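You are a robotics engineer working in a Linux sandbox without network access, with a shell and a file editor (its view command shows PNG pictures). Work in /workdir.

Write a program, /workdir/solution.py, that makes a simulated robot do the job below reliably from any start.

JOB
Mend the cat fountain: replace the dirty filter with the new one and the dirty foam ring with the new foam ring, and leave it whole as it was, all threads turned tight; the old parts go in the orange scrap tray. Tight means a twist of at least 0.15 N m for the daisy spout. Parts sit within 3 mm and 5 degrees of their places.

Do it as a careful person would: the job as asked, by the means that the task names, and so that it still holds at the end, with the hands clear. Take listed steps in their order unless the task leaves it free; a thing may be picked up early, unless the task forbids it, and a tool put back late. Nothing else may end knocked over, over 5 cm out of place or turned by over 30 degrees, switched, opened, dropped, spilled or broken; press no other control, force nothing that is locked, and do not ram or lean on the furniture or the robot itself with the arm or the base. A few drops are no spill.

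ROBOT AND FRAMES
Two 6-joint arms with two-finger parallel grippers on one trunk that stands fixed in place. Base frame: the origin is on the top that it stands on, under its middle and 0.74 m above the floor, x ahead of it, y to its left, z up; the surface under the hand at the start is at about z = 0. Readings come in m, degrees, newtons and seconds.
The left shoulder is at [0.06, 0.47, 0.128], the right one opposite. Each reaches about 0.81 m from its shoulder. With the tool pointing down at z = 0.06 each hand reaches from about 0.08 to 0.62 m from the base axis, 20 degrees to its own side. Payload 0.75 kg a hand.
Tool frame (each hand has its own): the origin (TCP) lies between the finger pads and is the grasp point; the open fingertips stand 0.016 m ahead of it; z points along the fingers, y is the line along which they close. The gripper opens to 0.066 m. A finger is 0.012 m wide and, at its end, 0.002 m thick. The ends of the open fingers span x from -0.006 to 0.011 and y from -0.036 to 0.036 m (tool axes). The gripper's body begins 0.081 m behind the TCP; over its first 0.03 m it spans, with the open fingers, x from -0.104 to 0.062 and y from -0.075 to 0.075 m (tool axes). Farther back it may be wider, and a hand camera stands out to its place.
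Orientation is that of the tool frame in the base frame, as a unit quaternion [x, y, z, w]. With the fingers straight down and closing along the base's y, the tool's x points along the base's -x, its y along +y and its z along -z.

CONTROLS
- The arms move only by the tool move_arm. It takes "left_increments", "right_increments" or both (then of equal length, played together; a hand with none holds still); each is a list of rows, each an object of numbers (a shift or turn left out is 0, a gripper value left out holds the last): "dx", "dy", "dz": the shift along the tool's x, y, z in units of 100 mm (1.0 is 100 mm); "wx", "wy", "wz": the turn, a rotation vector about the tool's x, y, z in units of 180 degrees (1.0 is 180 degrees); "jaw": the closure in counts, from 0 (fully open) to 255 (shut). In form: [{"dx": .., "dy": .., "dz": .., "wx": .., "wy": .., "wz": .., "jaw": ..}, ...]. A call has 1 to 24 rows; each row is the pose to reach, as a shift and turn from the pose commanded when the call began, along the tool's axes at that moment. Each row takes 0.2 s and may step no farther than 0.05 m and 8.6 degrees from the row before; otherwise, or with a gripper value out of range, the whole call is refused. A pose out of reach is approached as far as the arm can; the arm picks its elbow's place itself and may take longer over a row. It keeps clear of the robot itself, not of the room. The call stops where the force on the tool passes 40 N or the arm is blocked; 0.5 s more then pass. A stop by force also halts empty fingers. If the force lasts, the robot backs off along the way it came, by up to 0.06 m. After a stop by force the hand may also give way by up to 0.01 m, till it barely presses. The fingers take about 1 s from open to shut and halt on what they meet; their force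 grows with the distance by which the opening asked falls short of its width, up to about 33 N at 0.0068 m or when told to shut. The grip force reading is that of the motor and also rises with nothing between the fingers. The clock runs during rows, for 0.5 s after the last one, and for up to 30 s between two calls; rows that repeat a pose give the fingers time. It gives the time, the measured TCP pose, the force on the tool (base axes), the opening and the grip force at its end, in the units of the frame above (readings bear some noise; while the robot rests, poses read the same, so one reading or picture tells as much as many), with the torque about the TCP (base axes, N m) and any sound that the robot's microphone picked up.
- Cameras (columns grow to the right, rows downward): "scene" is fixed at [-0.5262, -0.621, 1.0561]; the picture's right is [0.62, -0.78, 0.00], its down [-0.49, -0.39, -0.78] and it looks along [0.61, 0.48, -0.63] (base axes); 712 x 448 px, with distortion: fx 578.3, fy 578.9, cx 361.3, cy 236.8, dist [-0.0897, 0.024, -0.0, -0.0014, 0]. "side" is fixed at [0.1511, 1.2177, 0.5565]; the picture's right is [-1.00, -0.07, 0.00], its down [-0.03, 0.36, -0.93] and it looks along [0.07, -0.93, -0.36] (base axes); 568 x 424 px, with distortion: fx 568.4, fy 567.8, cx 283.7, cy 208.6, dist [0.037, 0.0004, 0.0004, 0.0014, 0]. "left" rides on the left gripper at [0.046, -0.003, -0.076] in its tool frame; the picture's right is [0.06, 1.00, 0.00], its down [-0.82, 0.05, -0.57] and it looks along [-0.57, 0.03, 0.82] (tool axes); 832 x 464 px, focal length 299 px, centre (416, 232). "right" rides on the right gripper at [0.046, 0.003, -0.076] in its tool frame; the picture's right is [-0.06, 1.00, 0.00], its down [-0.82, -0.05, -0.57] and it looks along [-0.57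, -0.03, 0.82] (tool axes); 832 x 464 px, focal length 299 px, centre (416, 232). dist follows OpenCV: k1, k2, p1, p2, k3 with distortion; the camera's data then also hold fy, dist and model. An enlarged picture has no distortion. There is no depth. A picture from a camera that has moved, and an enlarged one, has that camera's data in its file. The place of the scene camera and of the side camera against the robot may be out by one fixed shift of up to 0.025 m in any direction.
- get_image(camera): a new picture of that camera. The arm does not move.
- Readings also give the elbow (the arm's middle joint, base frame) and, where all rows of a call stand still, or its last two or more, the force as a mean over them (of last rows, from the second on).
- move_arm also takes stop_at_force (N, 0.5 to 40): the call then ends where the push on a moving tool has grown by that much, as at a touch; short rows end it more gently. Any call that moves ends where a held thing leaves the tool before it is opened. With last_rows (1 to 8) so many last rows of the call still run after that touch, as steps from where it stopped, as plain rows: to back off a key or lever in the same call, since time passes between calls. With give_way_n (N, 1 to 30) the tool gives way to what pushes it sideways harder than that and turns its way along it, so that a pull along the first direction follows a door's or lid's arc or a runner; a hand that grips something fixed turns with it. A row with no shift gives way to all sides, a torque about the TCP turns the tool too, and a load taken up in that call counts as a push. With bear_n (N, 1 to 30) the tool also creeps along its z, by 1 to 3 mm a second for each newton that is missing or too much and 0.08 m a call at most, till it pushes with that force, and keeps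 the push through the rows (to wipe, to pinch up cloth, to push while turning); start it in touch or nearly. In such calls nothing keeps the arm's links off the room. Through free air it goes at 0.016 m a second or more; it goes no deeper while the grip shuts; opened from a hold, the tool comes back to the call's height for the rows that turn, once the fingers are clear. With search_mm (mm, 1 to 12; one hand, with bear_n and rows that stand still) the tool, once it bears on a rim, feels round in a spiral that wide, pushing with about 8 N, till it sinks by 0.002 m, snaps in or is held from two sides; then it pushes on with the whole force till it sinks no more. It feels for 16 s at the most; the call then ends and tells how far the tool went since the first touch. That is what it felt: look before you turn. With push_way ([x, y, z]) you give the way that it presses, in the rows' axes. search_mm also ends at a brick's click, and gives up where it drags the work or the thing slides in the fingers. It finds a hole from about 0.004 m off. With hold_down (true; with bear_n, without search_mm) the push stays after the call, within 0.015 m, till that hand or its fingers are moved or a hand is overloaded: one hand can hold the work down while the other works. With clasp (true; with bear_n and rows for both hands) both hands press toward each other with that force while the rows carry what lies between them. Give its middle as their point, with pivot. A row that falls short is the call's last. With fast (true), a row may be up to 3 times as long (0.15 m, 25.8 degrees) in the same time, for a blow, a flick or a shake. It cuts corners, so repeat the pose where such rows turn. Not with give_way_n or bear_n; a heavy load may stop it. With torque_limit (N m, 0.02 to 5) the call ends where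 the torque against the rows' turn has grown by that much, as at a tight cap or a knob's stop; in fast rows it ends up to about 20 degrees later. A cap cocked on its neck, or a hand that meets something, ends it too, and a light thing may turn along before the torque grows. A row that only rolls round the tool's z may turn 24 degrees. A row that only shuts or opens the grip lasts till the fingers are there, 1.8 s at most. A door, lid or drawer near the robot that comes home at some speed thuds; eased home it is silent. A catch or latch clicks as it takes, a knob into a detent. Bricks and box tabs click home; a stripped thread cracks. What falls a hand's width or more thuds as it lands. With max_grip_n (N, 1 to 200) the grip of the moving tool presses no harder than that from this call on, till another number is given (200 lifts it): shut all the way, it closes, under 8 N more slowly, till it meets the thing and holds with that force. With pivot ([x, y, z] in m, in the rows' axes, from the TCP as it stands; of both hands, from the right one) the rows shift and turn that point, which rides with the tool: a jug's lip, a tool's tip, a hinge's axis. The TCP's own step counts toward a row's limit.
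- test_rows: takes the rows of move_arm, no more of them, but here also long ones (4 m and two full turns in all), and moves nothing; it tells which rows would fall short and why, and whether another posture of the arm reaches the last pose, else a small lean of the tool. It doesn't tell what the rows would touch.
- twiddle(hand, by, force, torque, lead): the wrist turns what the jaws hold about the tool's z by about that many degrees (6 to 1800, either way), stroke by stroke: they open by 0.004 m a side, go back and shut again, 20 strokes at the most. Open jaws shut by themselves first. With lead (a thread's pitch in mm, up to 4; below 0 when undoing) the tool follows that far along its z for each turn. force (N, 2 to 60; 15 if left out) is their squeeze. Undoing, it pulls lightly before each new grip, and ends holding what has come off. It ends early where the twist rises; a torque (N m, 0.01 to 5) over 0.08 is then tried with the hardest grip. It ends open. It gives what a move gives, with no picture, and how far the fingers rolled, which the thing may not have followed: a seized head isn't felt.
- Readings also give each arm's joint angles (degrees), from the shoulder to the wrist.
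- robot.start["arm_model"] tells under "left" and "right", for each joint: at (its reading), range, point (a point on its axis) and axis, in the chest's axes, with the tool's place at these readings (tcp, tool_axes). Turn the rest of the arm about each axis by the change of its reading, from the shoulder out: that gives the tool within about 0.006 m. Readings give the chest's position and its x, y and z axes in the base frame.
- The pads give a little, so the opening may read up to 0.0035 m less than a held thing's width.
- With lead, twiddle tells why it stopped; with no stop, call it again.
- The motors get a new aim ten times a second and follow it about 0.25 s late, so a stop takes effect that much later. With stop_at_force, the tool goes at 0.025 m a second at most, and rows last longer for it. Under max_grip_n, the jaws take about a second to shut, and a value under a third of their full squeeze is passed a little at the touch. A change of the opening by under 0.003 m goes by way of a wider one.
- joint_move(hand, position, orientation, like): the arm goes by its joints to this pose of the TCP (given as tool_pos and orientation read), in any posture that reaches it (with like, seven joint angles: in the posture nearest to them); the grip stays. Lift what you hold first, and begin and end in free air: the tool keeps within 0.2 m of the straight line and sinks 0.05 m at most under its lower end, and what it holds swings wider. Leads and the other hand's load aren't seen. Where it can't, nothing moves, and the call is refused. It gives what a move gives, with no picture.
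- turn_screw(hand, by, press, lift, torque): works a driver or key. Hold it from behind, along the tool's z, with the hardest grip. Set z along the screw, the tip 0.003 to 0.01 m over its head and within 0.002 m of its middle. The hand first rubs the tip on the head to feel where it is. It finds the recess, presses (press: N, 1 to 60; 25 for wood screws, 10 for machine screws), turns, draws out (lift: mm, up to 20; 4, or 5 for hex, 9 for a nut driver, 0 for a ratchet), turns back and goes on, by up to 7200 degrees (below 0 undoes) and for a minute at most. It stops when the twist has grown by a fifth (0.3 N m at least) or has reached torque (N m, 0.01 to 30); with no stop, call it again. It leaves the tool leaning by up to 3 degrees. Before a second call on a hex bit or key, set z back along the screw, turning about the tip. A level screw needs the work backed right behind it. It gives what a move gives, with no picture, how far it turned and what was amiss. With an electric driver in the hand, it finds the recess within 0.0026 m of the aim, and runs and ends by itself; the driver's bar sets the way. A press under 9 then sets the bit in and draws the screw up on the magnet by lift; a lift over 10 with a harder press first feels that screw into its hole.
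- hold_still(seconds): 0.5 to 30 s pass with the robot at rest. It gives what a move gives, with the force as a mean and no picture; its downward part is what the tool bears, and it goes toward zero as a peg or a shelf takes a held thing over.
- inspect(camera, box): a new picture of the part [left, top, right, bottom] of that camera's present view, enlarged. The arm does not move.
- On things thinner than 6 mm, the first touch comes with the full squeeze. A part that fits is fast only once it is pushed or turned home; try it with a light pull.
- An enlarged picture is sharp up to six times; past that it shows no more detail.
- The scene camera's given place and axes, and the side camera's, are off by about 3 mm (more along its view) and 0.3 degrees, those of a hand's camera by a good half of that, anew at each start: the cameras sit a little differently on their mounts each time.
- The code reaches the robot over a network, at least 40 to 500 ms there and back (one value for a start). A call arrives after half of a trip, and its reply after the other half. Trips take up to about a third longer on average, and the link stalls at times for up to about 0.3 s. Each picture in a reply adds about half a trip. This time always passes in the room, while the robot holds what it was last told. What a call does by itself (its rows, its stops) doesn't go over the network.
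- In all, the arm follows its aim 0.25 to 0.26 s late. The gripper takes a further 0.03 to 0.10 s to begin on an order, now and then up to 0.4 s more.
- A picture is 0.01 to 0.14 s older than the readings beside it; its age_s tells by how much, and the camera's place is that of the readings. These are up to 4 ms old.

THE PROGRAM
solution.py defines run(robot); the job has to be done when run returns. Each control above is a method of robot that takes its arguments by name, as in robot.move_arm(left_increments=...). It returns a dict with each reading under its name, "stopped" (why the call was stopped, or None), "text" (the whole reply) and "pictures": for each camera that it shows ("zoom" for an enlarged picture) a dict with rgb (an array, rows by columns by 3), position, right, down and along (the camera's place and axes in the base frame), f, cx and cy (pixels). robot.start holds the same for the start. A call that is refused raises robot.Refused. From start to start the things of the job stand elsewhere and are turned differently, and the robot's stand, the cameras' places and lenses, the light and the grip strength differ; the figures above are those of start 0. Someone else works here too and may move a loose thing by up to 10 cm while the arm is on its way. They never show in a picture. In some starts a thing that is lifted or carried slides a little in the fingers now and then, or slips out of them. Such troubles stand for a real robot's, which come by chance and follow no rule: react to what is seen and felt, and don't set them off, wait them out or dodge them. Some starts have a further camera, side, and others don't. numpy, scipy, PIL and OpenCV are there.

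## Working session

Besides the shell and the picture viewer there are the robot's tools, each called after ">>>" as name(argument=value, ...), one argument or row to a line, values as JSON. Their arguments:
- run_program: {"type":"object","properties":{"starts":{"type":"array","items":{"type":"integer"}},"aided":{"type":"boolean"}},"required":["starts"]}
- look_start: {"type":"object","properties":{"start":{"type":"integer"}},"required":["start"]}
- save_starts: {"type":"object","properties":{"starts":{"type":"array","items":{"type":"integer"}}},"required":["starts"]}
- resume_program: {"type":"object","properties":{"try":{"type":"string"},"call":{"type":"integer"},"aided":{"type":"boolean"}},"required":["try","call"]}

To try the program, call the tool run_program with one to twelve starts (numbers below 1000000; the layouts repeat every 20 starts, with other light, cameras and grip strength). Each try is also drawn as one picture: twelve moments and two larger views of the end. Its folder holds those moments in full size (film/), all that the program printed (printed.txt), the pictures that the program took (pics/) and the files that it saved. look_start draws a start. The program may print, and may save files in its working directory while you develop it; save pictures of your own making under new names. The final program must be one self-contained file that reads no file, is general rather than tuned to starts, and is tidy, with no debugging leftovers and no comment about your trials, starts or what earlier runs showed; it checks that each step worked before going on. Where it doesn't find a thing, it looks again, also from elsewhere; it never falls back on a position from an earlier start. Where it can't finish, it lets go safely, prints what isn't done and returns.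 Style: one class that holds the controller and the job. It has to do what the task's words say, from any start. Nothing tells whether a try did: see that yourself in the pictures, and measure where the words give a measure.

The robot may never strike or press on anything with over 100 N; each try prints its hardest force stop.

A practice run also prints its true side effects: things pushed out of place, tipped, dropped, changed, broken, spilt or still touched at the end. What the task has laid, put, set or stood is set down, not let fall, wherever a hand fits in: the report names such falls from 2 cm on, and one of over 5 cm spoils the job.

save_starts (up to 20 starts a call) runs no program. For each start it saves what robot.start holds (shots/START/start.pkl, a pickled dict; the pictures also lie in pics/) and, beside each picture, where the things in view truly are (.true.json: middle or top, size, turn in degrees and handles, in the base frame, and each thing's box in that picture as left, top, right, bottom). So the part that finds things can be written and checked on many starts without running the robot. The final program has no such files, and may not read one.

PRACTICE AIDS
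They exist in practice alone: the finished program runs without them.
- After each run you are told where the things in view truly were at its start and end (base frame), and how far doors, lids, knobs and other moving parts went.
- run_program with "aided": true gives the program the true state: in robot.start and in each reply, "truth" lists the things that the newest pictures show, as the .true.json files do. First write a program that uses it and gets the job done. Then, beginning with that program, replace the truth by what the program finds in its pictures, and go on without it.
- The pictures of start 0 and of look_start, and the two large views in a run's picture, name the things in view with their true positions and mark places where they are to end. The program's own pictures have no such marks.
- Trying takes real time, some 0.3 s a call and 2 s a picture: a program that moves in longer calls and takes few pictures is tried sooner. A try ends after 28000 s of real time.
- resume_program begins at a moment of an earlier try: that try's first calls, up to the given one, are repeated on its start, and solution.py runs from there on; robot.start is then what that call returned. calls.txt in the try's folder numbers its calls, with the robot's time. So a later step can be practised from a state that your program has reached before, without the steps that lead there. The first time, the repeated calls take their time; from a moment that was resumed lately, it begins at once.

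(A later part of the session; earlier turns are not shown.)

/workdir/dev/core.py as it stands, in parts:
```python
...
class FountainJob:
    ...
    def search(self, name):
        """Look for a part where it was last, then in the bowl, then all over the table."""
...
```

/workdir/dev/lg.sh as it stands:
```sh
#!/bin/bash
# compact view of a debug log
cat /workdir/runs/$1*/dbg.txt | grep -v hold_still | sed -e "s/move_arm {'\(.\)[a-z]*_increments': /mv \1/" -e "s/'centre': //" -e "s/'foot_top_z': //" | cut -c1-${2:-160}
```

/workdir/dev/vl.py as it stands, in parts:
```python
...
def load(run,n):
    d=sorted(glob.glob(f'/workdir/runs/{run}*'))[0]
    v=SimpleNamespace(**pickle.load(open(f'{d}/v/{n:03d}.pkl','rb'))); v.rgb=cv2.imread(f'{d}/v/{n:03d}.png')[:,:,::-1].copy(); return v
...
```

```bash
cd /workdir/dev; ./lg.sh 030_start157 170 | awk '/@ STEP 7 /{f=1} f' | head -110; grep -n "new filter" ../runs/030_start157/dbg.txt | grep "~" | head -20 | cut -c1-170
```

```text
@ STEP 7 clear the bowl #490 t=743 cpu=62 02:47
> pick left new filter t=743
> approach left new filter t=743
#491 t=745 mv l2, 'max_grip_n': 200} p [272.3 469.1 285.6] tilt [ 2.1 -1.1] yaw 0 F [1.5, -0.1, 0.4] Mz 0.01 gap 63.8 0.1 
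  easiest left new filter [212. 204.  77.] yaw -90 z [ 0.1  -0.08 -0.99] crowd 0.00
#492 t=748 mv r7} p [ 277.2 -468.1  280.4] tilt [0.7 0.8] yaw 0 F [8.9, 0.6, 4.4] Mz -0.08 gap 63.5 0.1 
#493 t=752 mv l16} p [181.6 203.7 135.8] tilt [ 6.1 -5.4] yaw -89 F [0.4, 0.7, 7.9] Mz 0.08 gap 63.8 0.1 
#495 look left
#496 t=754 mv l2} p [239.1 204.8 136.8] tilt [ 5.8 -5.2] yaw -90 F [-5.9, 8.2, -2.9] Mz -0.02 gap 63.8 0.0 
#498 look left
  fit bowl 1 1 ('sup 0.81 n 81 like 1.00', [288.8, 149.6, -0.2], '0.1')
  ~ see True bowl [288.8 149.6   0. ] lean 0.0 err [2.8 0.6 0. ] true tilt 0 yaw -21.0
  fit new filter 2 1 ('sup 0.80 n 184 like 0.98', [213.2, 205.1, 63.1], '7.3')
  ~ see True new filter [213.2 205.1  63.1] lean 7.3 err [ 3.2 -0.9  5.1] true tilt 7 yaw -82.0
#499 t=757 mv l1} p [213.3 201.8 141.8] tilt [ 6.2 -6.1] yaw -90 F [5.6, -10.8, -0.4] Mz -0.01 gap 63.8 0.1 
#500 t=758 mv l2, 'max_grip_n': 200} p [211.4 202.  142.2] tilt [ 6.3 -5.8] yaw -90 F [7.0, -10.8, -0.9] Mz -0.07 gap 63.8 0.1 
#501 t=760 mv l9} p [210.4 203.7 110.6] tilt [ 6.1 -5.4] yaw -90 F [2.0, -5.2, 1.1] Mz -0.03 gap 63.8 0.0 
#502 t=762 mv l8} p [211.6 205.5 104.8] tilt [ 5.7 -4.7] yaw -90 F [1.2, -5.3, -0.6] Mz 0.08 gap 63.8 0.1 
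#503 t=765 mv l8} p [211.1 205.1 108.1] tilt [ 5.8 -5.2] yaw -90 F [-0.4, -0.3, -2.4] Mz -0.02 gap 63.8 0.0 
#505 look left
  fit new filter 3 1 ('sup 0.80 n 282 like 0.98', [213.1, 205.2, 63.1], '6.7')
  ~ see True new filter [213.1 205.2  63.1] lean 6.7 err [ 3.1 -0.8  5.1] true tilt 7 yaw -82.0
#506 t=767 mv l2} p [210.9 203.9 101.2] tilt [ 5.8 -5.1] yaw -90 F [0.4, 0.3, 6.2] Mz 0.05 gap 63.8 0.1 
#507 t=768 mv l2} p [211.1 204.7  92.9] tilt [ 5.9 -4.4] yaw -89 F [1.0, 0.3, 6.7] Mz 0.04 gap 63.8 0.0 
#508 t=770 mv l2} p [211.1 204.   85.4] tilt [ 5.7 -5. ] yaw -90 F [-0.4, -2.4, 7.0] Mz -0.03 gap 63.8 0.1 
#509 t=770 mv l1} p [210.8 204.4  82.2] tilt [ 5.7 -5. ] yaw -90 F [-0.1, -1.8, 6.7] Mz -0.01 gap 63.8 0.0 
  glide True [-0.5 -0.3  0.1]
@ LOOSE new filter #509
#510 t=772 mv l2, 'max_grip_n': 200} p [211.4 204.9  81.1] tilt [ 5.8 -4.9] yaw -90 F [2.0, -1.0, 3.4] Mz -0.27 gap 54.9 16.0 
#511 t=773 mv l1} p [209.4 204.9  82.3] tilt [ 5.4 -4.9] yaw -90 F [-1.7, -2.5, -13.8] Mz -0.22 gap 54.5 12.4 
#514 look left
  % bowl [0.29, 0.145, 0.047] 0 -16.0 ring [0.208, 0.189, 0.077] 0 -68.0 r 93 tcp [211.1 202.8  92.1] gap 52.2
  fit new filter 1 1 ('sup 0.73 n 82 like 0.98', [211.1, 188.4, 69.4], '1.4')
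  fit new filter 1 25 ('sup 0.66 n 83 like 0.97', [211.5, 187.8, 68.4], '3.1')
  ~ see True new filter [211.1 188.4  69.4] lean 1.4 err [ 3.1 -0.6 -0.6] true tilt 0 yaw -68.0
#515 t=787 mv l2, 'max_grip_n': 15} p [211.5 202.5  92.3] tilt [ 6.2 -6.3] yaw -90 F [-0.2, 0.4, -1.0] Mz -0.01 gap 21.5 0.0 {'stopped': 'stopped in row 1 (left hand): th
#516 t=788 mv l2, 'max_grip_n': 200} p [211.5 202.6  92.2] tilt [ 6.2 -6.3] yaw -90 F [0.3, -1.8, -0.1] Mz -0.02 gap 65.9 0.0 
@ TROUBLE in pick #516 Trouble('the fingers missed the new filter')
@ RETRY
#517 t=789 mv l2, 'max_grip_n': 200} p [211.4 202.7  92.2] tilt [ 6.2 -6.3] yaw -90 F [-0.2, -1.7, -0.4] Mz -0.05 gap 65.9 0.0 
#518 t=791 mv l5} p [210.8 204.8 135.3] tilt [ 6.1 -6.3] yaw -90 F [-0.2, -1.6, -8.9] Mz -0.04 gap 65.9 0.1 
> pick left new filter t=791
> approach left new filter t=791
#519 t=792 mv l2, 'max_grip_n': 200} p [210.9 204.7 135.7] tilt [ 6.1 -6.3] yaw -90 F [0.5, -2.2, -9.2] Mz -0.05 gap 65.9 0.1 
  easiest left new filter [211. 187.  89.] yaw -77 z [ 0.  0. -1.] crowd 0.00
#520 t=794 mv l6} p [182.3 182.1 132.8] tilt [-0.4  0.4] yaw -77 F [-3.6, 11.1, -3.3] Mz -0.06 gap 65.9 0.1 
#522 look left
#523 t=797 mv l2} p [240.  195.7 133.2] tilt [-0.5  0.5] yaw -77 F [-7.1, 9.1, -3.5] Mz 0.05 gap 65.9 0.0 
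#525 look left
  fit bowl 1 1 None
  fit bowl 1 9 ('sup 0.85 n 79 like 1.00', [293.1, 145.4, -0.3], '0.1')
  ~ see True bowl [293.1 145.4   0. ] lean 0.0 err [3.1 0.4 0. ] true tilt 0 yaw -16.0
  fit new filter 2 1 None
  fit new filter 2 18 ('sup 0.77 n 159 like 0.94', [241.8, 153.5, 19.5], '23.1')
  fit new filter 2 2 None
  ~ see True new filter [241.8 153.5  19.5] lean 23.1 err [ 5.8 -0.5 16.5] true tilt 155 yaw -137.0
#526 t=800 mv l2} p [212.4 188.3 135.7] tilt [-0.3  0.4] yaw -77 F [6.7, -12.3, 1.9] Mz 0.04 gap 65.9 0.0 
  easiest left new filter [233. 156.  36.] yaw -223 z [ 0.39 -0.05 -0.92] crowd 12.50
#527 t=807 mv l24} p [246.1 181.2 134.5] tilt [19.1  4.4] yaw -203 F [4.5, -13.0, 1.1] Mz 0.21 gap 65.9 0.0 
#528 t=808 mv l5} p [252.6 180.3 134. ] tilt [22.2 -2.7] yaw -222 F [3.6, -14.1, 1.2] Mz 0.17 gap 65.9 0.1 
#530 look left
#531 t=811 mv l5} p [212.8 135.9 131.1] tilt [22.  -2.2] yaw -223 F [-1.3, 11.4, -3.1] Mz -0.1 gap 65.9 0.0 
#533 look left
  fit bowl 1 1 ('sup 0.93 n 54 like 1.00', [291.8, 144.5, -0.0], '0.0')
  ~ see True bowl [291.8 144.5   0. ] lean 0.0 err [ 1.8 -0.5  0. ] true tilt 0 yaw -16.0
  fit new filter 2 1 ('sup 0.84 n 175 like 0.94', [241.6, 153.5, 19.6], '25.0')
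  ~ see True new filter [241.6 153.5  19.6] lean 25.0 err [ 5.6 -0.5 16.6] true tilt 155 yaw -137.0
#534 t=814 mv l1} p [231.8 157.7 133.5] tilt [21.9 -2.3] yaw -223 F [3.1, -11.8, 1.3] Mz 0.13 gap 65.9 0.1 
#535 t=815 mv l2, 'max_grip_n': 200} p [232.2 159.  133.1] tilt [21.9 -2.3] yaw -222 F [2.8, -12.5, 1.1] Mz 0.11 gap 65.9 0.1 
#536 t=818 mv l9} p [232.8 157.9  96.3] tilt [21.8 -2.1] yaw -223 F [0.9, -4.4, -1.9] Mz 0.1 gap 65.9 0.0 
#537 t=820 mv l8} p [231.7 157.8 100.8] tilt [22.3 -2.8] yaw -223 F [-0.2, 2.8, -4.6] Mz -0.13 gap 65.9 0.0 
#538 t=822 mv l8} p [231.9 156.   99.5] tilt [22.4 -2.7] yaw -223 F [-0.6, 2.6, -3.2] Mz 0.02 gap 65.9 0.1 
#539 t=824 mv l8} p [233.1 154.5 100.9] tilt [22.2 -3.3] yaw -223 F [-0.7, 4.2, -1.9] Mz -0.02 gap 65.9 0.0 
#541 look left
  fit new filter 3 1 ('sup 0.84 n 274 like 0.95', [241.6, 153.6, 19.7], '25.6')
  ~ see True new filter [241.6 153.6  19.7] lean 25.6 err [ 5.6 -0.4 16.7] true tilt 155 yaw -137.0
#542 t=827 mv l2} p [233.5 153.5  92.4] tilt [22.2 -3.1] yaw -223 F [1.0, -0.7, 6.4] Mz 0.19 gap 65.9 0.0 
#543 t=828 mv l2} p [233.2 155.3  85.5] tilt [22.3 -3.2] yaw -223 F [0.9, -2.2, 6.4] Mz 0.19 gap 65.9 0.0 
#544 t=829 mv l2} p [234.5 153.1  84.1] tilt [22.5 -4. ] yaw -223 F [-1.5, -0.4, 15.4] Mz 0.05 gap 64.8 0.1 
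#545 t=830 mv l1} p [235.  153.4  83.9] tilt [22.6 -4. ] yaw -223 F [0.0, -0.3, -2.7] Mz -0.1 gap 65.7 0.1 
  glide False [ 2.5 -2.4 47.5]
@ TROUBLE in approach #545 Trouble('the fingers cannot get round the new filter')
@ RETRY
#546 t=831 mv l2, 'max_grip_n': 200} p [235.  153.3  84. ] tilt [22.6 -4. ] yaw -223 F [0.3, -0.9, -2.0] Mz -0.07 gap 65.7 0.0 
#547 t=833 mv l5} p [235.2 152.4 136.8] tilt [22.5 -4.4] yaw -223 F [-0.6, -0.7, -8.4] Mz -0.16 gap 65.7 0.1 
> pick left new filter t=833
> approach left new filter t=833
#548 t=834 mv l2, 'max_grip_n': 200} p [235.4 152.1 137.7] tilt [22.5 -4.4] yaw -223 F [-0.1, -0.5, -7.7] Mz -0.17 gap 65.7 0.1 
  easiest left new filter [237. 150.  39.] yaw -42 z [ 0.19  0.21 -0.96] crowd 12.66
#549 t=840 mv l24} p [222.8 134.7 134.3] tilt [23.9 11. ] yaw -89 F [-2.2, 13.2, -3.0] Mz -0.22 gap 65.7 0.1 
#550 t=842 mv l9} p [219.2 128.6 134.3] tilt [10.7 11.9] yaw -42 F [-0.6, 0.6, -2.9] Mz 0.01 gap 65.7 0.0 
#552 look left
#553 t=845 mv l2} p [256.6 170.4 134.6] tilt [10.7 11.8] yaw -42 F [6.2, -13.8, 1.8] Mz 0.12 gap 65.7 0.1 
#555 look left
  fit bowl 1 1 ('sup 0.95 n 81 like 1.00', [292.4, 145.4, -0.1], '0.1')
  ~ see True bowl [292.4 145.4   0. ] lean 0.0 err [2.4 0.4 0. ] true tilt 0 yaw -16.0
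  fit new filter 2 1 ('sup 0.76 n 186 like 0.97', [242.1, 153.5, 19.4], '24.0')
  ~ see True new filter [242.1 153.5  19.4] lean 24.0 err [ 6.1 -0.5 16.4] true tilt 155 yaw -137.0
#556 t=847 mv l1} p [238.5 150.8 133.6] tilt [10.7 11.9] yaw -43 F [-5.2, 12.2, -3.7] Mz -0.12 gap 65.7 0.2 
#557 t=848 mv l2, 'max_grip_n': 200} p [237.9 149.8 133.8] tilt [10.8 11.7] yaw -43 F [-3.9, 12.6, -3.8] Mz -0.13 gap 65.7 0.0 
#558 t=851 mv l9} p [238.2 150.2  98. ] tilt [10.5 12.3] yaw -43 F [0.5, -1.5, -2.4] Mz 0.08 gap 65.7 0.0 
#559 t=853 mv l8} p [237.5 150.5  97.7] tilt [10.6 12.3] yaw -42 F [-0.4, -0.5, -4.7] Mz -0.01 gap 65.7 0.0 
#561 look left
  fit new filter 3 1 ('sup 0.77 n 289 like 0.97', [242.1, 153.5, 19.4], '24.1')
  ~ see True new filter [242.1 153.5  19.4] lean 24.1 err [ 6.1 -0.5 16.4] true tilt 155 yaw -137.0
#562 t=856 mv l2} p [237.7 149.6  92.1] tilt [10.8 11.9] yaw -42 F [0.0, -2.1, 6.3] Mz 0.1 gap 65.7 0.0 
#563 t=857 mv l2} p [238.1 149.6  85.1] tilt [10.9 11.8] yaw -42 F [2.2, -4.2, 10.7] Mz 0.13 gap 65.3 0.1 
#564 t=858 mv l2} p [241.4 149.1  81. ] tilt [11.3 11.3] yaw -42 F [2.7, -1.7, 19.0] Mz 0.09 gap 65.0 0.1 
#565 t=859 mv l1} p [241.9 149.1  80.8] tilt [11.3 11.3] yaw -42 F [-0.7, 0.2, -3.9] Mz -0.1 gap 65.6 0.1 
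  glide False [ 4.3 -1.  42.4]
443:  ~ see True new filter [213.5 204.1  58.1] lean 7.5 err [ 3.5 -0.9  6.1] true tilt 7 yaw -82.0
770:  ~ see True new filter [213.2 205.1  63.1] lean 7.3 err [ 3.2 -0.9  5.1] true tilt 7 yaw -82.0
779:  ~ see True new filter [213.1 205.2  63.1] lean 6.7 err [ 3.1 -0.8  5.1] true tilt 7 yaw -82.0
794:  ~ see True new filter [211.1 188.4  69.4] lean 1.4 err [ 3.1 -0.6 -0.6] true tilt 0 yaw -68.0
817:  ~ see True new filter [241.8 153.5  19.5] lean 23.1 err [ 5.8 -0.5 16.5] true tilt 155 yaw -137.0
830:  ~ see True new filter [241.6 153.5  19.6] lean 25.0 err [ 5.6 -0.5 16.6] true tilt 155 yaw -137.0
840:  ~ see True new filter [241.6 153.6  19.7] lean 25.6 err [ 5.6 -0.4 16.7] true tilt 155 yaw -137.0
864:  ~ see True new filter [242.1 153.5  19.4] lean 24.0 err [ 6.1 -0.5 16.4] true tilt 155 yaw -137.0
872:  ~ see True new filter [242.1 153.5  19.4] lean 24.1 err [ 6.1 -0.5 16.4] true tilt 155 yaw -137.0
896:  ~ see True new filter [242.  153.3  19.1] lean 22.1 err [ 6.  -0.7 16.1] true tilt 155 yaw -137.0
903:  ~ see True new filter [242.1 153.4  19.1] lean 23.4 err [ 6.1 -0.6 16.1] true tilt 155 yaw -137.0
927:  ~ see True new filter [241.7 153.4  20.4] lean 24.9 err [ 5.7 -0.6 17.4] true tilt 155 yaw -137.0
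937:  ~ see True new filter [241.7 153.4  20.3] lean 25.3 err [ 5.7 -0.6 17.3] true tilt 155 yaw -137.0
960:  ~ see True new filter [241.4 153.4  20.3] lean 25.8 err [ 5.4 -0.6 17.3] true tilt 155 yaw -137.0
968:  ~ see True new filter [241.4 153.3  20. ] lean 25.4 err [ 5.4 -0.7 17. ] true tilt 155 yaw -137.0
```

```bash
cd /workdir/dev; grep -E "^@ STEP|~ .* bowl|~ .*daisy" ../runs/030_start155/dbg.txt | cut -c1-150 | awk '{k=$NF; if ($1=="@" || k!=p) print; p=k}' | head -60; ./lg.sh 030_start155 150 | awk '/> screw/{f=1} f' | grep -v "^  \|look" | cut -c1-150 | tail -75
```

```text
@ STEP 0 look over the table #0 t=0 cpu=1 02:34
@ STEP 1 take off the daisy spout #76 t=122 cpu=28 02:37
  ~ see True daisy spout [276.4 137.1  82. ] lean 0.0 err [3.4 0.1 0. ] true tilt 0 yaw -143.0
  ~ held daisy spout [279.2 139.  121.6] lean 0.1 err [ 3.2 -0.   0.6] true tilt 1 yaw 93.0
  ~ held daisy spout [111.  190.9 120.4] lean 0.4 err [ 3.  -1.1  0.4] true tilt 1 yaw -96.0
@ STEP 2 take off the drinking dish #179 t=314 cpu=34 02:40
@ STEP 3 take off the cage #225 t=379 cpu=38 02:41
@ STEP 4 find the new parts #271 t=443 cpu=41 02:42
@ STEP 5 scrap the dirty filter #271 t=443 cpu=41 02:42
@ STEP 6 scrap the dirty foam ring #373 t=598 cpu=50 02:45
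@ STEP 7 clear the bowl #479 t=758 cpu=59 02:47
@ STEP 8 put on the new foam ring #479 t=758 cpu=59 02:47
  ~ see True bowl [279.2 138.2   0. ] lean 0.0 err [3.2 0.2 0. ] true tilt 0 yaw -142.0
@ STEP 9 put on the new filter #541 t=838 cpu=63 02:49
  ~ see True bowl [279.5 138.1   0. ] lean 0.0 err [3.5 0.1 0. ] true tilt 0 yaw -142.0
@ STEP 10 put on the cage #599 t=917 cpu=67 02:50
  ~ see True bowl [279.7 137.7   0. ] lean 0.0 err [ 3.7 -0.3  0. ] true tilt 0 yaw -142.0
@ STEP 11 put on the drinking dish #657 t=988 cpu=70 02:51
  ~ see True bowl [279.7 137.7   0. ] lean 0.0 err [ 3.7 -0.3  0. ] true tilt 0 yaw -142.0
@ STEP 12 put on the daisy spout #711 t=1060 cpu=74 02:52
  ~ see True daisy spout [112.  187.8  -1.1] lean 0.3 err [ 3.  -0.2 -1.1] true tilt 0 yaw -96.0
  ~ held daisy spout [277.2 134.9 119.9] lean 0.2 err [ 3.2 -0.1 -0.1] true tilt 1 yaw 94.0
  ~ see True bowl [280.5 137.9   0. ] lean 0.0 err [ 4.5 -0.1  0. ] true tilt 0 yaw -142.0
  ~ held daisy spout [280.9 135.9 120.8] lean 0.3 err [ 2.9 -0.1 -0.2] true tilt 0 yaw 94.0
  ~ see True bowl [280.3 138.    0. ] lean 0.0 err [ 4.3 -0.   0. ] true tilt 0 yaw -142.0
  ~ see True bowl [282.1 140.1   0. ] lean 0.0 err [3.1 0.1 0. ] true tilt 0 yaw 135.0
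> screw left t=1136
#770 t=1137 mv l1} p [279.5 139.5 142.5] tilt [-0.   0.2] yaw -250 F [3.9, -5.7, 13.6] Mz 0.01 gap 51.8 31.9 
#771 t=1143 mv l23, 'torque_limit': 0.12} p [280.9 137.1 141.2] tilt [ 0.3 -0.5] yaw -50 F [4.8, -5.8, 9.0] Mz 0.04 gap 51.5 32.0 
#772 t=1144 mv l1} p [280.9 137.1 141.2] tilt [ 0.5 -0.4] yaw -50 F [-2.0, 3.8, 4.9] Mz 0.05 gap 51.5 31.6 
#773 t=1149 mv l23, 'torque_limit': 0.12} p [279.6 138.5 139.7] tilt [-0.  -0.4] yaw -211 F [-1.8, 2.4, 9.8] Mz 0.02 gap 51.5 31.5 
#774 t=1150 mv l1} p [279.6 138.5 139.7] tilt [ 0.  -0.2] yaw -211 F [-2.5, 4.4, -8.2] Mz 0.1 gap 51.5 31.8 
#775 t=1152 mv l2, 'max_grip_n': 200} p [279.9 138.8 139.7] tilt [ 0.3 -0.2] yaw -211 F [0.1, 0.4, 0.5] Mz -0.02 gap 66.2 0.0 
#776 t=1153 mv l1} p [279.7 138.6 139.7] tilt [ 0.3 -0.2] yaw -211 F [1.8, -1.9, -0.2] Mz 0.06 gap 66.2 0.0 
#777 t=1156 mv l9} p [279.3 138.8 140. ] tilt [ 0.3 -0. ] yaw -42 F [0.9, -0.9, -2.5] Mz -0.05 gap 66.2 0.1 
#778 t=1158 mv l8} p [278.9 138.6 140.6] tilt [ 0.3 -0. ] yaw -252 F [-1.7, 1.5, -3.4] Mz -0.03 gap 66.2 0.0 
#781 t=1162 mv l8} p [280.6 136.6 141.6] tilt [-0.2  0.5] yaw -251 F [-1.7, 2.3, -6.4] Mz 0.0 gap 66.2 0.0 
#782 t=1165 mv l8} p [280.6 135.9 143.4] tilt [ 0.  -0.1] yaw -251 F [1.4, -4.0, -2.0] Mz 0.02 gap 66.2 0.0 
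#783 t=1166 mv l2, 'max_grip_n': 33} p [280.9 136.4 143.4] tilt [ 0.2 -0.1] yaw -251 F [-0.2, 1.0, -1.6] Mz -0.05 gap 53.9 33.3 
#784 t=1167 mv l1} p [280.9 136.4 143.3] tilt [ 0.4 -0.2] yaw -251 F [4.0, -4.9, 14.9] Mz -0.09 gap 53.9 32.8 
#785 t=1174 mv l23, 'torque_limit': 0.12} p [281.9 137.6 142.3] tilt [ 0.1 -0.3] yaw -51 F [-2.6, 7.1, 4.2] Mz 0.05 gap 54.0 33.1 
#786 t=1175 mv l1} p [282.  137.6 142.3] tilt [ 0.1 -0.4] yaw -52 F [-0.9, 1.9, -1.3] Mz 0.04 gap 54.0 33.3 
#787 t=1180 mv l23, 'torque_limit': 0.12} p [281.2 137.4 141.3] tilt [ 0.  -0.2] yaw -213 F [-2.6, 2.2, -0.8] Mz 0.01 gap 54.0 33.5 
#788 t=1181 mv l1} p [281.2 137.4 141.2] tilt [ 0.  -0.2] yaw -213 F [0.2, -0.2, -0.4] Mz 0.04 gap 54.0 33.2 
#789 t=1183 mv l2, 'max_grip_n': 200} p [281.5 137.2 141.7] tilt [ 0.1 -0.4] yaw -213 F [-2.3, 3.2, -5.6] Mz 0.01 gap 66.1 0.1 
#790 t=1184 mv l1} p [281.6 137.2 141.8] tilt [ 0.2 -0.4] yaw -213 F [-2.3, 3.7, -5.4] Mz 0.02 gap 66.1 0.1 
#791 t=1186 mv l8} p [281.5 136.9 142.5] tilt [ 0.3 -0.3] yaw -62 F [-0.3, 1.8, -4.8] Mz -0.01 gap 66.1 0.1 
#792 t=1188 mv l8} p [281.8 136.9 143.1] tilt [ 0.3 -0.4] yaw -269 F [0.4, 0.6, -2.3] Mz -0.01 gap 66.1 0.0 
#793 t=1190 mv l1} p [281.6 136.8 143.3] tilt [ 0.2 -0.5] yaw -250 F [0.3, 1.4, -2.4] Mz -0.02 gap 66.1 0.0 
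#796 t=1194 mv l8} p [279.7 135.6 141.2] tilt [-0.1 -0. ] yaw -250 F [1.6, -3.4, -1.2] Mz -0.01 gap 66.1 0.1 
#797 t=1196 mv l8} p [280.8 137.8 140.7] tilt [ 0.3 -0. ] yaw -250 F [0.6, -0.3, -3.0] Mz 0.04 gap 66.1 0.1 
#798 t=1198 mv l8} p [279.6 136.8 139.3] tilt [-0.2  0. ] yaw -250 F [4.4, -6.5, -0.7] Mz 0.0 gap 66.1 0.1 
#799 t=1200 mv l2, 'max_grip_n': 33} p [280.2 137.3 139.4] tilt [-0.   0.1] yaw -250 F [5.8, -8.2, -0.1] Mz -0.05 gap 54.4 32.5 
#800 t=1201 mv l1} p [280.1 137.3 139.4] tilt [0.1 0. ] yaw -250 F [5.1, -8.7, 0.4] Mz -0.01 gap 54.4 33.2 
#801 t=1209 mv l23, 'torque_limit': 0.12} p [280.6 138.2 138.3] tilt [-0.2  0.1] yaw -51 F [-2.9, 4.0, -4.1] Mz 0.11 gap 54.4 33.1 
#802 t=1210 mv l1} p [280.7 138.4 138.2] tilt [-0.2  0.1] yaw -51 F [-2.8, 4.3, -3.9] Mz 0.07 gap 54.4 32.8 
#803 t=1216 mv l23, 'torque_limit': 0.12} p [282.  139.5 138. ] tilt [-0.2  0.2] yaw -131 F [1.2, -0.3, -0.9] Mz 0.07 gap 54.4 33.2 
#804 t=1217 mv l1} p [282.  139.5 138. ] tilt [-0.2  0.2] yaw -131 F [-3.1, 6.6, -6.5] Mz 0.03 gap 54.4 32.5 
#805 t=1224 mv l23, 'torque_limit': 0.12} p [281.9 140.2 137.4] tilt [-0.4  0.4] yaw -211 F [-3.3, 4.4, -5.2] Mz 0.07 gap 54.4 32.8 
#806 t=1225 mv l1} p [281.9 140.2 137.3] tilt [-0.4  0.4] yaw -211 F [-1.6, 1.2, -2.5] Mz 0.04 gap 54.4 32.5 
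#807 t=1227 mv l2, 'max_grip_n': 200} p [282.3 139.8 137.9] tilt [-0.4  0.4] yaw -211 F [-1.6, 2.7, -4.7] Mz 0.0 gap 65.9 0.1 
#808 t=1228 mv l1} p [282.3 139.6 138.4] tilt [-0.4  0.4] yaw -211 F [-1.8, 3.9, -6.6] Mz -0.01 gap 65.9 0.2 
#809 t=1230 mv l8} p [282.5 139.3 139.3] tilt [-0.3  0.2] yaw -61 F [-0.8, 0.8, -4.3] Mz -0.02 gap 65.9 0.2 
#810 t=1232 mv l8} p [282.3 139.5 139.7] tilt [-0.5  0.2] yaw -269 F [-0.9, -0.1, -3.1] Mz -0.01 gap 65.9 0.0 
#811 t=1233 mv l1} p [282.5 139.6 139.8] tilt [-0.4  0.2] yaw -250 F [0.8, -2.3, -0.8] Mz -0.02 gap 65.9 0.0 
#814 t=1237 mv l8} p [282.2 139.7 139.5] tilt [ 0.2 -0.2] yaw -250 F [1.1, -0.1, -2.6] Mz -0.02 gap 65.9 0.2 
#815 t=1240 mv l8} p [280.8 138.8 137.4] tilt [-0.2  0.2] yaw -250 F [2.5, -5.7, 0.0] Mz 0.01 gap 65.9 0.0 
#816 t=1242 mv l2, 'max_grip_n': 33} p [281.3 139.2 137.6] tilt [-0.1  0.1] yaw -250 F [2.6, -2.6, 0.2] Mz 0.02 gap 53.1 32.9 
#817 t=1242 mv l1} p [281.3 139.2 137.6] tilt [-0.1  0.1] yaw -250 F [2.5, -2.1, -0.1] Mz 0.03 gap 53.1 33.3 
#818 t=1250 mv l23, 'torque_limit': 0.12} p [280.5 139.4 137.4] tilt [-0.2  0.2] yaw 30 F [-2.0, 1.1, 0.5] Mz 0.11 gap 53.1 33.0 
#819 t=1251 mv l1} p [280.5 139.5 137.4] tilt [-0.2  0.2] yaw 30 F [0.2, -0.1, -0.7] Mz 0.08 gap 53.1 33.5 
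#820 t=1256 mv l23, 'torque_limit': 0.12} p [280.6 140.7 136.6] tilt [-0.4  0.2] yaw -50 F [2.9, -0.5, -0.6] Mz 0.03 gap 53.1 33.1 
#821 t=1257 mv l1} p [280.6 140.7 136.5] tilt [-0.4  0.2] yaw -50 F [3.2, -3.6, 0.3] Mz 0.06 gap 53.1 32.3 
#822 t=1262 mv l23, 'torque_limit': 0.12} p [282.7 142.3 135.9] tilt [-0.   0.6] yaw -114 F [-0.1, 1.6, 1.2] Mz -0.25 gap 53.1 32.6 {'stopped': 'stopp
> tighten left t=1262
#823 t=1263 mv l1} p [282.7 142.3 135.9] tilt [-0.1  0.4] yaw -114 F [3.8, -5.9, 5.9] Mz 0.12 gap 53.1 32.4 
#825 t=1265 mv l1} p [282.7 142.3 135.9] tilt [-0.1  0.5] yaw -114 F [-0.2, -0.3, -0.2] Mz 0.36 gap 53.1 32.3 
#827 t=1267 mv l1} p [282.7 142.3 135.9] tilt [-0.   0.4] yaw -116 F [1.0, -0.1, 0.6] Mz 0.39 gap 53.1 32.7 
#829 t=1270 mv l2, 'max_grip_n': 200} p [282.8 142.3 135.9] tilt [0.  0.5] yaw -117 F [-0.4, 3.0, -2.1] Mz 0.08 gap 66.1 0.1 
#830 t=1271 mv l2} p [281.6 141.6 178.8] tilt [ 0.2 -0.8] yaw -117 F [1.2, -1.9, -6.8] Mz -0.04 gap 66.1 0.1 
> check_seated left daisy spout t=1271
CHECKPOINT 832 put on the daisy spout
@ RETRY
#833 t=1274 mv l2, 'max_grip_n': 200} p [281.9 141.5 180.8] tilt [ 0.3 -1. ] yaw -117 F [2.3, -3.4, -4.5] Mz -0.02 gap 66.1 0.0 
#834 t=1279 mv l21} p [269.7 471.  283.1] tilt [ 1.3 -1.5] yaw 1 F [9.0, -1.1, 4.0] Mz 0.01 gap 66.1 0.0 
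#835 t=1280 mv r1} p [ 281.2 -474.2  276.5] tilt [-0.5  1.1] yaw -1 F [-7.8, -1.0, -5.2] Mz -0.01 gap 63.6 0.0 
@ DONE 1279.8 80.052754667
```

```bash
cd /workdir/dev; cat > t14.py <<'EOF'
import pickle,glob,sys,os,re
for run in sys.argv[1:]:
    for d in sorted(glob.glob(f'/workdir/runs/{run}*')):
        txt=open(d+'/dbg.txt').read()
        m=[x.start() for x in re.finditer('> screw',txt)]
        if not m: continue
        n0=int(re.search(r'#(\d+)',txt[m[-1]:]).group(1))
        out=[]
        for f in sorted(glob.glob(d+'/v/*.pkl'),key=lambda f:int(os.path.basename(f)[:-4])):
            n=int(os.path.basename(f)[:-4])
            if n<n0-12: continue
            t=pickle.load(open(f,'rb')).get('truth') or {}
            if 'cat fountain' in t and 'daisy spout' in t: out.append((n,t['cat fountain'].get('yaw'),t['daisy spout'].get('yaw'),round(t['daisy spout']['foot_top_z'][0]*1e3)))
        tw=[(re.search(r'yaw (\S+)',l).group(1),re.search(r'Mz (\S+)',l).group(1)) for l in txt[txt.rfind('> tighten')-400:].split('> check')[0].split('\n') if 'Mz' in l and 'yaw' in l]
        print(os.path.basename(d),out); print('     ',' '.join(f'{a}:{b}' for a,b in tw))
EOF
python3 t14.py 030; tail -30 ../runs/030_start155/printed.txt | cut -c1-200; ls ../runs/030_start155
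```

```text
030_start120 [(681, -109.0, 171.0, 88), (695, -109.0, -151.0, 86), (711, -117.0, -112.0, 83), (731, -117.0, 96.0, 82)]
      -40:-0.25 -40:0.12 -41:0.34 -42:0.39 -43:0.4 -45:0.06 -44:-0.03
030_start122 [(939, 52.0, -27.0, 88), (956, 48.0, 12.0, 86), (975, 44.0, 51.0, 83), (996, 40.0, -90.0, 82)]
      87:-0.18 87:0.18 86:0.26 85:0.32 83:0.34 82:0.44 82:-0.01 82:-0.02
030_start129 [(1007, -63.0, -160.0, 88), (1022, -64.0, -121.0, 86), (1039, -66.0, -83.0, 83), (1057, -70.0, 142.0, 82)]
      -43:-0.18 -43:0.08 -44:0.26 -45:0.29 -46:0.44 -48:0.02 -47:-0.05
030_start133 [(724, -83.0, -166.0, 88), (739, -84.0, -129.0, 86), (756, -89.0, -91.0, 83), (775, -89.0, 135.0, 82)]
      -49:-0.24 -49:0.2 -50:0.26 -51:0.41 -52:0.4 -54:0.01 -53:-0.05
030_start134 [(774, -111.0, 14.0, 88), (788, -111.0, 52.0, 86), (804, -110.0, 90.0, 83), (825, -112.0, -57.0, 82)]
      -30:-0.29 -29:0.11 -30:0.36 -31:0.36 -33:0.31 -34:0.02 -33:-0.04
030_start135 [(792, -144.0, 133.0, 88), (806, -145.0, 171.0, 86), (822, -147.0, -150.0, 83), (845, -147.0, 61.0, 82)]
      -35:-0.21 -35:0.08 -36:0.32 -37:0.37 -38:0.41 -39:0.39 -41:0.02 -40:-0.03
030_start148 [(898, -86.0, -139.0, 88), (914, -94.0, -100.0, 86), (931, -96.0, -62.0, 83), (950, -103.0, 123.0, 82)]
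      -83:-0.13 -83:0.09 -84:0.31 -85:0.44 -86:0.07 -86:-0.05
030_start155 [(780, -143.0, 134.0, 88), (795, 176.0, 172.0, 86), (813, 148.0, -149.0, 84), (832, 135.0, -15.0, 82)]
      -114:-0.25 -114:0.12 -114:0.36 -116:0.39 -117:0.08 -117:-0.04
calls.txt
ck179.pkl
ck225.pkl
ck271.pkl
ck373.pkl
ck479.pkl
ck541.pkl
ck599.pkl
ck657.pkl
ck711.pkl
ck76.pkl
ck832.pkl
dbg.txt
dyn.pkl
film
film.png
pics
printed.txt
solution.py
v
```

```bash
cd /workdir/dev; cat > t15.py <<'EOF'
import pickle,glob,sys,os,re
for run in sys.argv[1:]:
    for d in sorted(glob.glob(f'/workdir/runs/{run}*')):
        txt=open(d+'/dbg.txt').read()
        m=[x.start() for x in re.finditer('> screw',txt)]
        if not m: continue
        cur=[];last=None;s=''
        for l in txt[m[-1]:].split('\n'):
            if 'torque_limit' in l:
                F=eval(re.search(r'F (\[.*?\])',l).group(1)); z=float(re.search(r'p \[(.*?)\]',l).group(1).split()[2]); cur.append('%.0f'%F[2]); gap=re.search(r'gap (\S+)',l).group(1)
            k=re.match(r'#(\d+) look',l)
            if k:
                t=pickle.load(open(d+'/v/%03d.pkl'%int(k.group(1)),'rb')).get('truth') or {}
                if 'cat fountain' in t and cur:
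                    y=t['cat fountain']['yaw']; s+=' | Fz %s gap %s h %.0f -> %s'%(','.join(cur),gap,z-t['daisy spout']['foot_top_z'][0]*1e3,y); cur=[]
        print(os.path.basename(d)[9:],s)
EOF
python3 t15.py 030 025 022
```

```text
120  | Fz 12,12 gap 52.7 h 51 -> -109.0 | Fz 16,-1 gap 54.4 h 55 -> -109.0 | Fz 0,1,-1 gap 53.2 h 55 -> -117.0 | Fz -0,2 gap 53.7 h 54 -> -117.0
122  | Fz 5,14 gap 52.2 h 52 -> 52.0 | Fz 8,-0 gap 53.4 h 53 -> 48.0 | Fz 3,-0,3 gap 54.3 h 54 -> 44.0 | Fz 0,-1 gap 53.7 h 54 -> 40.0
129  | Fz 14,16 gap 51.3 h 51 -> -63.0 | Fz 8,-0 gap 54.1 h 55 -> -64.0 | Fz -0,-0,0 gap 54.4 h 56 -> -66.0 | Fz -2,0 gap 53.8 h 54 -> -70.0
133  | Fz 13,13 gap 51.9 h 52 -> -83.0 | Fz 16,-1 gap 53.3 h 55 -> -84.0 | Fz 0,-0,-1 gap 54.2 h 56 -> -89.0 | Fz 1,1 gap 54.0 h 56 -> -89.0
134  | Fz -5,-10 gap 52.3 h 52 -> -111.0 | Fz 8,0 gap 53.6 h 55 -> -111.0 | Fz 2,1,-2 gap 54.0 h 54 -> -110.0 | Fz 1,-1 gap 54.1 h 58 -> -112.0
135  | Fz 2,8 gap 51.2 h 51 -> -144.0 | Fz 8,0 gap 53.9 h 54 -> -145.0 | Fz -3,-1,-3 gap 54.6 h 55 -> -147.0 | Fz 0,1 gap 53.3 h 57 -> -147.0
148  | Fz 14,7 gap 52.3 h 53 -> -86.0 | Fz 12,0 gap 53.5 h 54 -> -94.0 | Fz -0,-4,-0 gap 53.2 h 54 -> -96.0 | Fz -4,-0,6 gap 54.1 h 54 -> -103.0
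155  | Fz 9,10 gap 51.5 h 52 -> -143.0 | Fz 4,-1 gap 54.0 h 55 -> 176.0 | Fz -4,-1,-5 gap 54.4 h 53 -> 148.0 | Fz 0,-1,1 gap 53.1 h 54 -> 135.0
100  | Fz 16,14 gap 50.9 h 49 -> -108.0 | Fz 13,0 gap 54.3 h 55 -> -109.0 | Fz -2,-0,0 gap 54.7 h 56 -> -112.0 | Fz -1,3 gap 53.8 h 54 -> -114.0
105  | Fz 12,11 gap 50.8 h 49 -> -102.0 | Fz 13,0 gap 54.2 h 57 -> -102.0 | Fz 0,-0,-1 gap 54.4 h 54 -> -103.0 | Fz 1,1 gap 53.4 h 56 -> -104.0
106  | Fz 1,8 gap 51.4 h 49 -> -36.0 | Fz 9,-0 gap 54.1 h 54 -> -37.0 | Fz 0,5,0 gap 54.7 h 57 -> -39.0 | Fz 0,1 gap 53.6 h 54 -> -39.0
107  | Fz 10,13 gap 51.5 h 50 -> -130.0 | Fz 6,-3 gap 53.9 h 54 -> -130.0 | Fz -0,0,-0 gap 54.6 h 55 -> -141.0 | Fz -1,0 gap 53.8 h 56 -> -141.0
110  | Fz 1,-3 gap 52.6 h 49 -> -96.0 | Fz 6,0 gap 53.2 h 57 -> -100.0 | Fz -6,-2,-4 gap 54.4 h 54 -> -104.0 | Fz 0,-2,0,4 gap 53.3 h 54 -> -106.0
111  | Fz 1,2 gap 52.4 h 50 -> -104.0 | Fz 2,-0 gap 53.6 h 54 -> -105.0 | Fz 0,1,-0 gap 54.0 h 56 -> -105.0 | Fz 0,-1 gap 54.6 h 56 -> -106.0
112  | Fz 4,14 gap 52.8 h 51 -> -52.0 | Fz 14,-0 gap 54.5 h 55 -> -52.0 | Fz -0,-0,-0 gap 53.2 h 56 -> -60.0 | Fz -2,-0 gap 53.8 h 54 -> -68.0
115  | Fz 1,3,6 gap 50.2 h 73 -> -143.0
118  | Fz 9,13 gap 52.6 h 51 -> -133.0 | Fz 3,-0 gap 53.3 h 55 -> -134.0 | Fz -3,0,-2 gap 54.6 h 56 -> -136.0 | Fz -3,3 gap 54.6 h 56 -> -138.0
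1  | Fz 2,7 gap 52.6 h 50 -> -41.0 | Fz 4,-1 gap 52.1 h 51 -> -42.0 | Fz 0,-2,-2 gap 53.3 h 52 -> -50.0 | Fz -3,-1,0,0 gap 53.6 h 53 -> -53.0 | Fz -2,0 gap 53.0 h 53 -> -64.0
14  | Fz -10,-14 gap 50.7 h 49 -> -105.0 | Fz -7,-0 gap 54.1 h 55 -> -113.0 | Fz -0,0,-2 gap 54.9 h 56 -> -122.0 | Fz 0,1 gap 53.4 h 56 -> -123.0
19  | Fz 5,12 gap 51.7 h 52 -> -110.0 | Fz 9,0 gap 54.1 h 55 -> -112.0 | Fz 0,0,1 gap 54.7 h 56 -> -141.0 | Fz 0,0,6 gap 54.0 h 55 -> -141.0
4  | Fz 5,12 gap 52.1 h 52 -> -131.0 | Fz 6,-2 gap 54.4 h 54 -> -134.0 | Fz -1,-0,0 gap 54.3 h 56 -> -135.0 | Fz -0,-0 gap 52.9 h 55 -> -136.0
```

```bash
cd /workdir/dev; cp k_job.py k_job_v2.py; cat xw.py | head -40; cat sub.py; grep -h CHECKPOINT ../runs/030_start148/dbg.txt ../runs/030_start157/dbg.txt ../runs/030_start136/dbg.txt ../runs/030_start137/dbg.txt| tr '\n' ';'; grep -h "% bowl" ../runs/030_start148/dbg.txt ../runs/030_start128/dbg.txt ../runs/030_start136/dbg.txt | cut -c1-150 | awk 'NR%2==1'
```

```text
def resumed(robot):
    import glob,pickle
    t=robot.start['time_s']
    f=min(open('/workdir/dev/resume.txt').read().split(),key=lambda f:np.abs(np.array(pickle.load(open(f,'rb'))['state']['left_joint angles'])-robot.start['left_joint angles']).sum()+np.abs(np.array(pickle.load(open(f,'rb'))['state']['right_joint angles'])-robot.start['right_joint angles']).sum()+0.05*abs(pickle.load(open(f,'rb'))['state']['time_s']-t))
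    s=Dbg(robot,f); s.__dict__.setdefault('misses',dict.fromkeys(PARTS,0)); s.__dict__.setdefault('eased',{n:[] for n in RINGS}); log('@ resumed',f); return s,None
def rep(s,h,name,tag):
    s.call('get_image',camera=h); b=s.truths['cat fountain']; r=s.truths[name]; d=np.array(r['centre'])-b['centre']; p,R=s.pose(h)
    log('@ ',tag,'t%.0f'%s.state['time_s'],'bowl',b['centre'],b.get('tilt'),b.get('yaw'),'ring',r['centre'],r.get('tilt'),r.get('yaw'),'r %.0f z %.0f az %.0f'%(np.hypot(*d[:2])*1e3,d[2]*1e3+47,np.degrees(s.angle_of(d))-b['yaw']),'inhand',(R.T@(r['centre']-p)*1e3).round(),'z%.1f'%(p[2]*1e3),'Fz',s.state[h+'_ft_force'][2],'gap %.1f'%(s.gap(h)*1e3),s.state[h+'_gripper_force'])
    return np.array(r['centre'])
def sub(f,a,b,n=1):
    f='/workdir/dev/'+f; t=open(f).read(); assert t.count(a)==n,(f,a,t.count(a)); open(f,'w').write(t.replace(a,b))
def between(f,a,b,new):
    f='/workdir/dev/'+f; t=open(f).read(); i=t.index(a); j=t.index(b,i) if b else len(t); open(f,'w').write(t[:i]+new+t[j:])
CHECKPOINT 75 look over the table;CHECKPOINT 180 take off the daisy spout;CHECKPOINT 223 take off the drinking dish;CHECKPOINT 267 take off the cage;CHECKPOINT 281 find the new parts;CHECKPOINT 339 scrap the dirty filter;CHECKPOINT 400 scrap the dirty foam ring;CHECKPOINT 400 clear the bowl;CHECKPOINT 656 put on the new foam ring;CHECKPOINT 714 put on the new filter;CHECKPOINT 775 put on the cage;CHECKPOINT 830 put on the drinking dish;CHECKPOINT 950 put on the daisy spout;CHECKPOINT 75 look over the table;CHECKPOINT 180 take off the daisy spout;CHECKPOINT 225 take off the drinking dish;CHECKPOINT 274 take off the cage;CHECKPOINT 280 find the new parts;CHECKPOINT 382 scrap the dirty filter;CHECKPOINT 490 scrap the dirty foam ring;CHECKPOINT 76 look over the table;CHECKPOINT 182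 take off the daisy spout;CHECKPOINT 228 take off the drinking dish;CHECKPOINT 273 take off the cage;CHECKPOINT 282 find the new parts;CHECKPOINT 334 scrap the dirty filter;CHECKPOINT 436 scrap the dirty foam ring;CHECKPOINT 493 clear the bowl;CHECKPOINT 76 look over the table;  % bowl [0.188, 0.086, 0.047] 0 -65.0 ring [0.095, 0.077, 0.051] 8 -100.0 r 93 tcp [95.  84.7 59.9] gap 50.1
  % bowl [0.196, 0.096, 0.047] 0 -70.0 ring [0.102, 0.095, 0.063] 5 -104.0 r 94 tcp [93.7 85.4 72.9] gap 48.0
  % bowl [0.198, 0.093, 0.047] 0 -94.0 ring [0.11, 0.131, 0.07] 6 -128.0 r 96 tcp [110.4 106.2  87.8] gap 47.5
  % bowl [0.2, 0.097, 0.048] 1 -91.0 ring [0.11, 0.129, 0.076] 6 -125.0 r 96 tcp [108.7 125.6  88.6] gap 50.0
  % bowl [0.179, 0.073, 0.047] 0 -63.0 ring [0.086, 0.061, 0.048] 7 -98.0 r 94 tcp [92.7 81.8 59.6] gap 48.3
  % bowl [0.18, 0.051, 0.047] 0 -68.0 ring [0.086, 0.046, 0.062] 5 -101.0 r 94 tcp [83.1 49.3 78.4] gap 50.6
  % bowl [0.184, 0.058, 0.047] 0 -72.0 ring [0.089, 0.06, 0.068] 5 -106.0 r 95 tcp [81.3 51.3 80.7] gap 48.3
  % bowl [0.186, 0.058, 0.047] 0 -77.0 ring [0.091, 0.069, 0.074] 7 -111.0 r 96 tcp [88.1 67.6 84.9] gap 50.4
  % bowl [0.185, 0.057, 0.047] 0 -78.0 ring [0.09, 0.07, 0.074] 7 -113.0 r 96 tcp [85.4 67.3 89.2] gap 50.2
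  % bowl [0.184, 0.056, 0.047] 0 -78.0 ring [0.089, 0.07, 0.075] 7 -113.0 r 96 tcp [85.4 68.1 83.9] gap 50.4
  % bowl [0.249, 0.173, 0.047] 0 -49.0 ring [0.207, 0.094, 0.017] 7 -72.0 r 89 tcp [198.8 103.4  35. ] gap 47.2
  % bowl [0.277, 0.158, 0.047] 0 -59.0 ring [0.224, 0.087, 0.017] 7 -81.0 r 89 tcp [223.1  85.1  33.8] gap 50.1
  % bowl [0.279, 0.154, 0.047] 0 -58.0 ring [0.225, 0.082, 0.017] 8 -81.0 r 90 tcp [226.   79.4  41.2] gap 50.1
  % bowl [0.281, 0.155, 0.047] 0 -58.0 ring [0.227, 0.084, 0.017] 7 -81.0 r 89 tcp [224.1  84.2  39.1] gap 50.0
  % bowl [0.282, 0.155, 0.047] 0 -58.0 ring [0.229, 0.083, 0.017] 7 -81.0 r 89 tcp [227.5  82.1  39.1] gap 49.9
  % bowl [0.283, 0.156, 0.047] 0 -58.0 ring [0.231, 0.084, 0.017] 7 -80.0 r 89 tcp [230.8  78.9  41.7] gap 47.7
  % bowl [0.284, 0.153, 0.047] 0 -57.0 ring [0.232, 0.08, 0.017] 8 -80.0 r 90 tcp [231.3  79.5  33.7] gap 50.4
```

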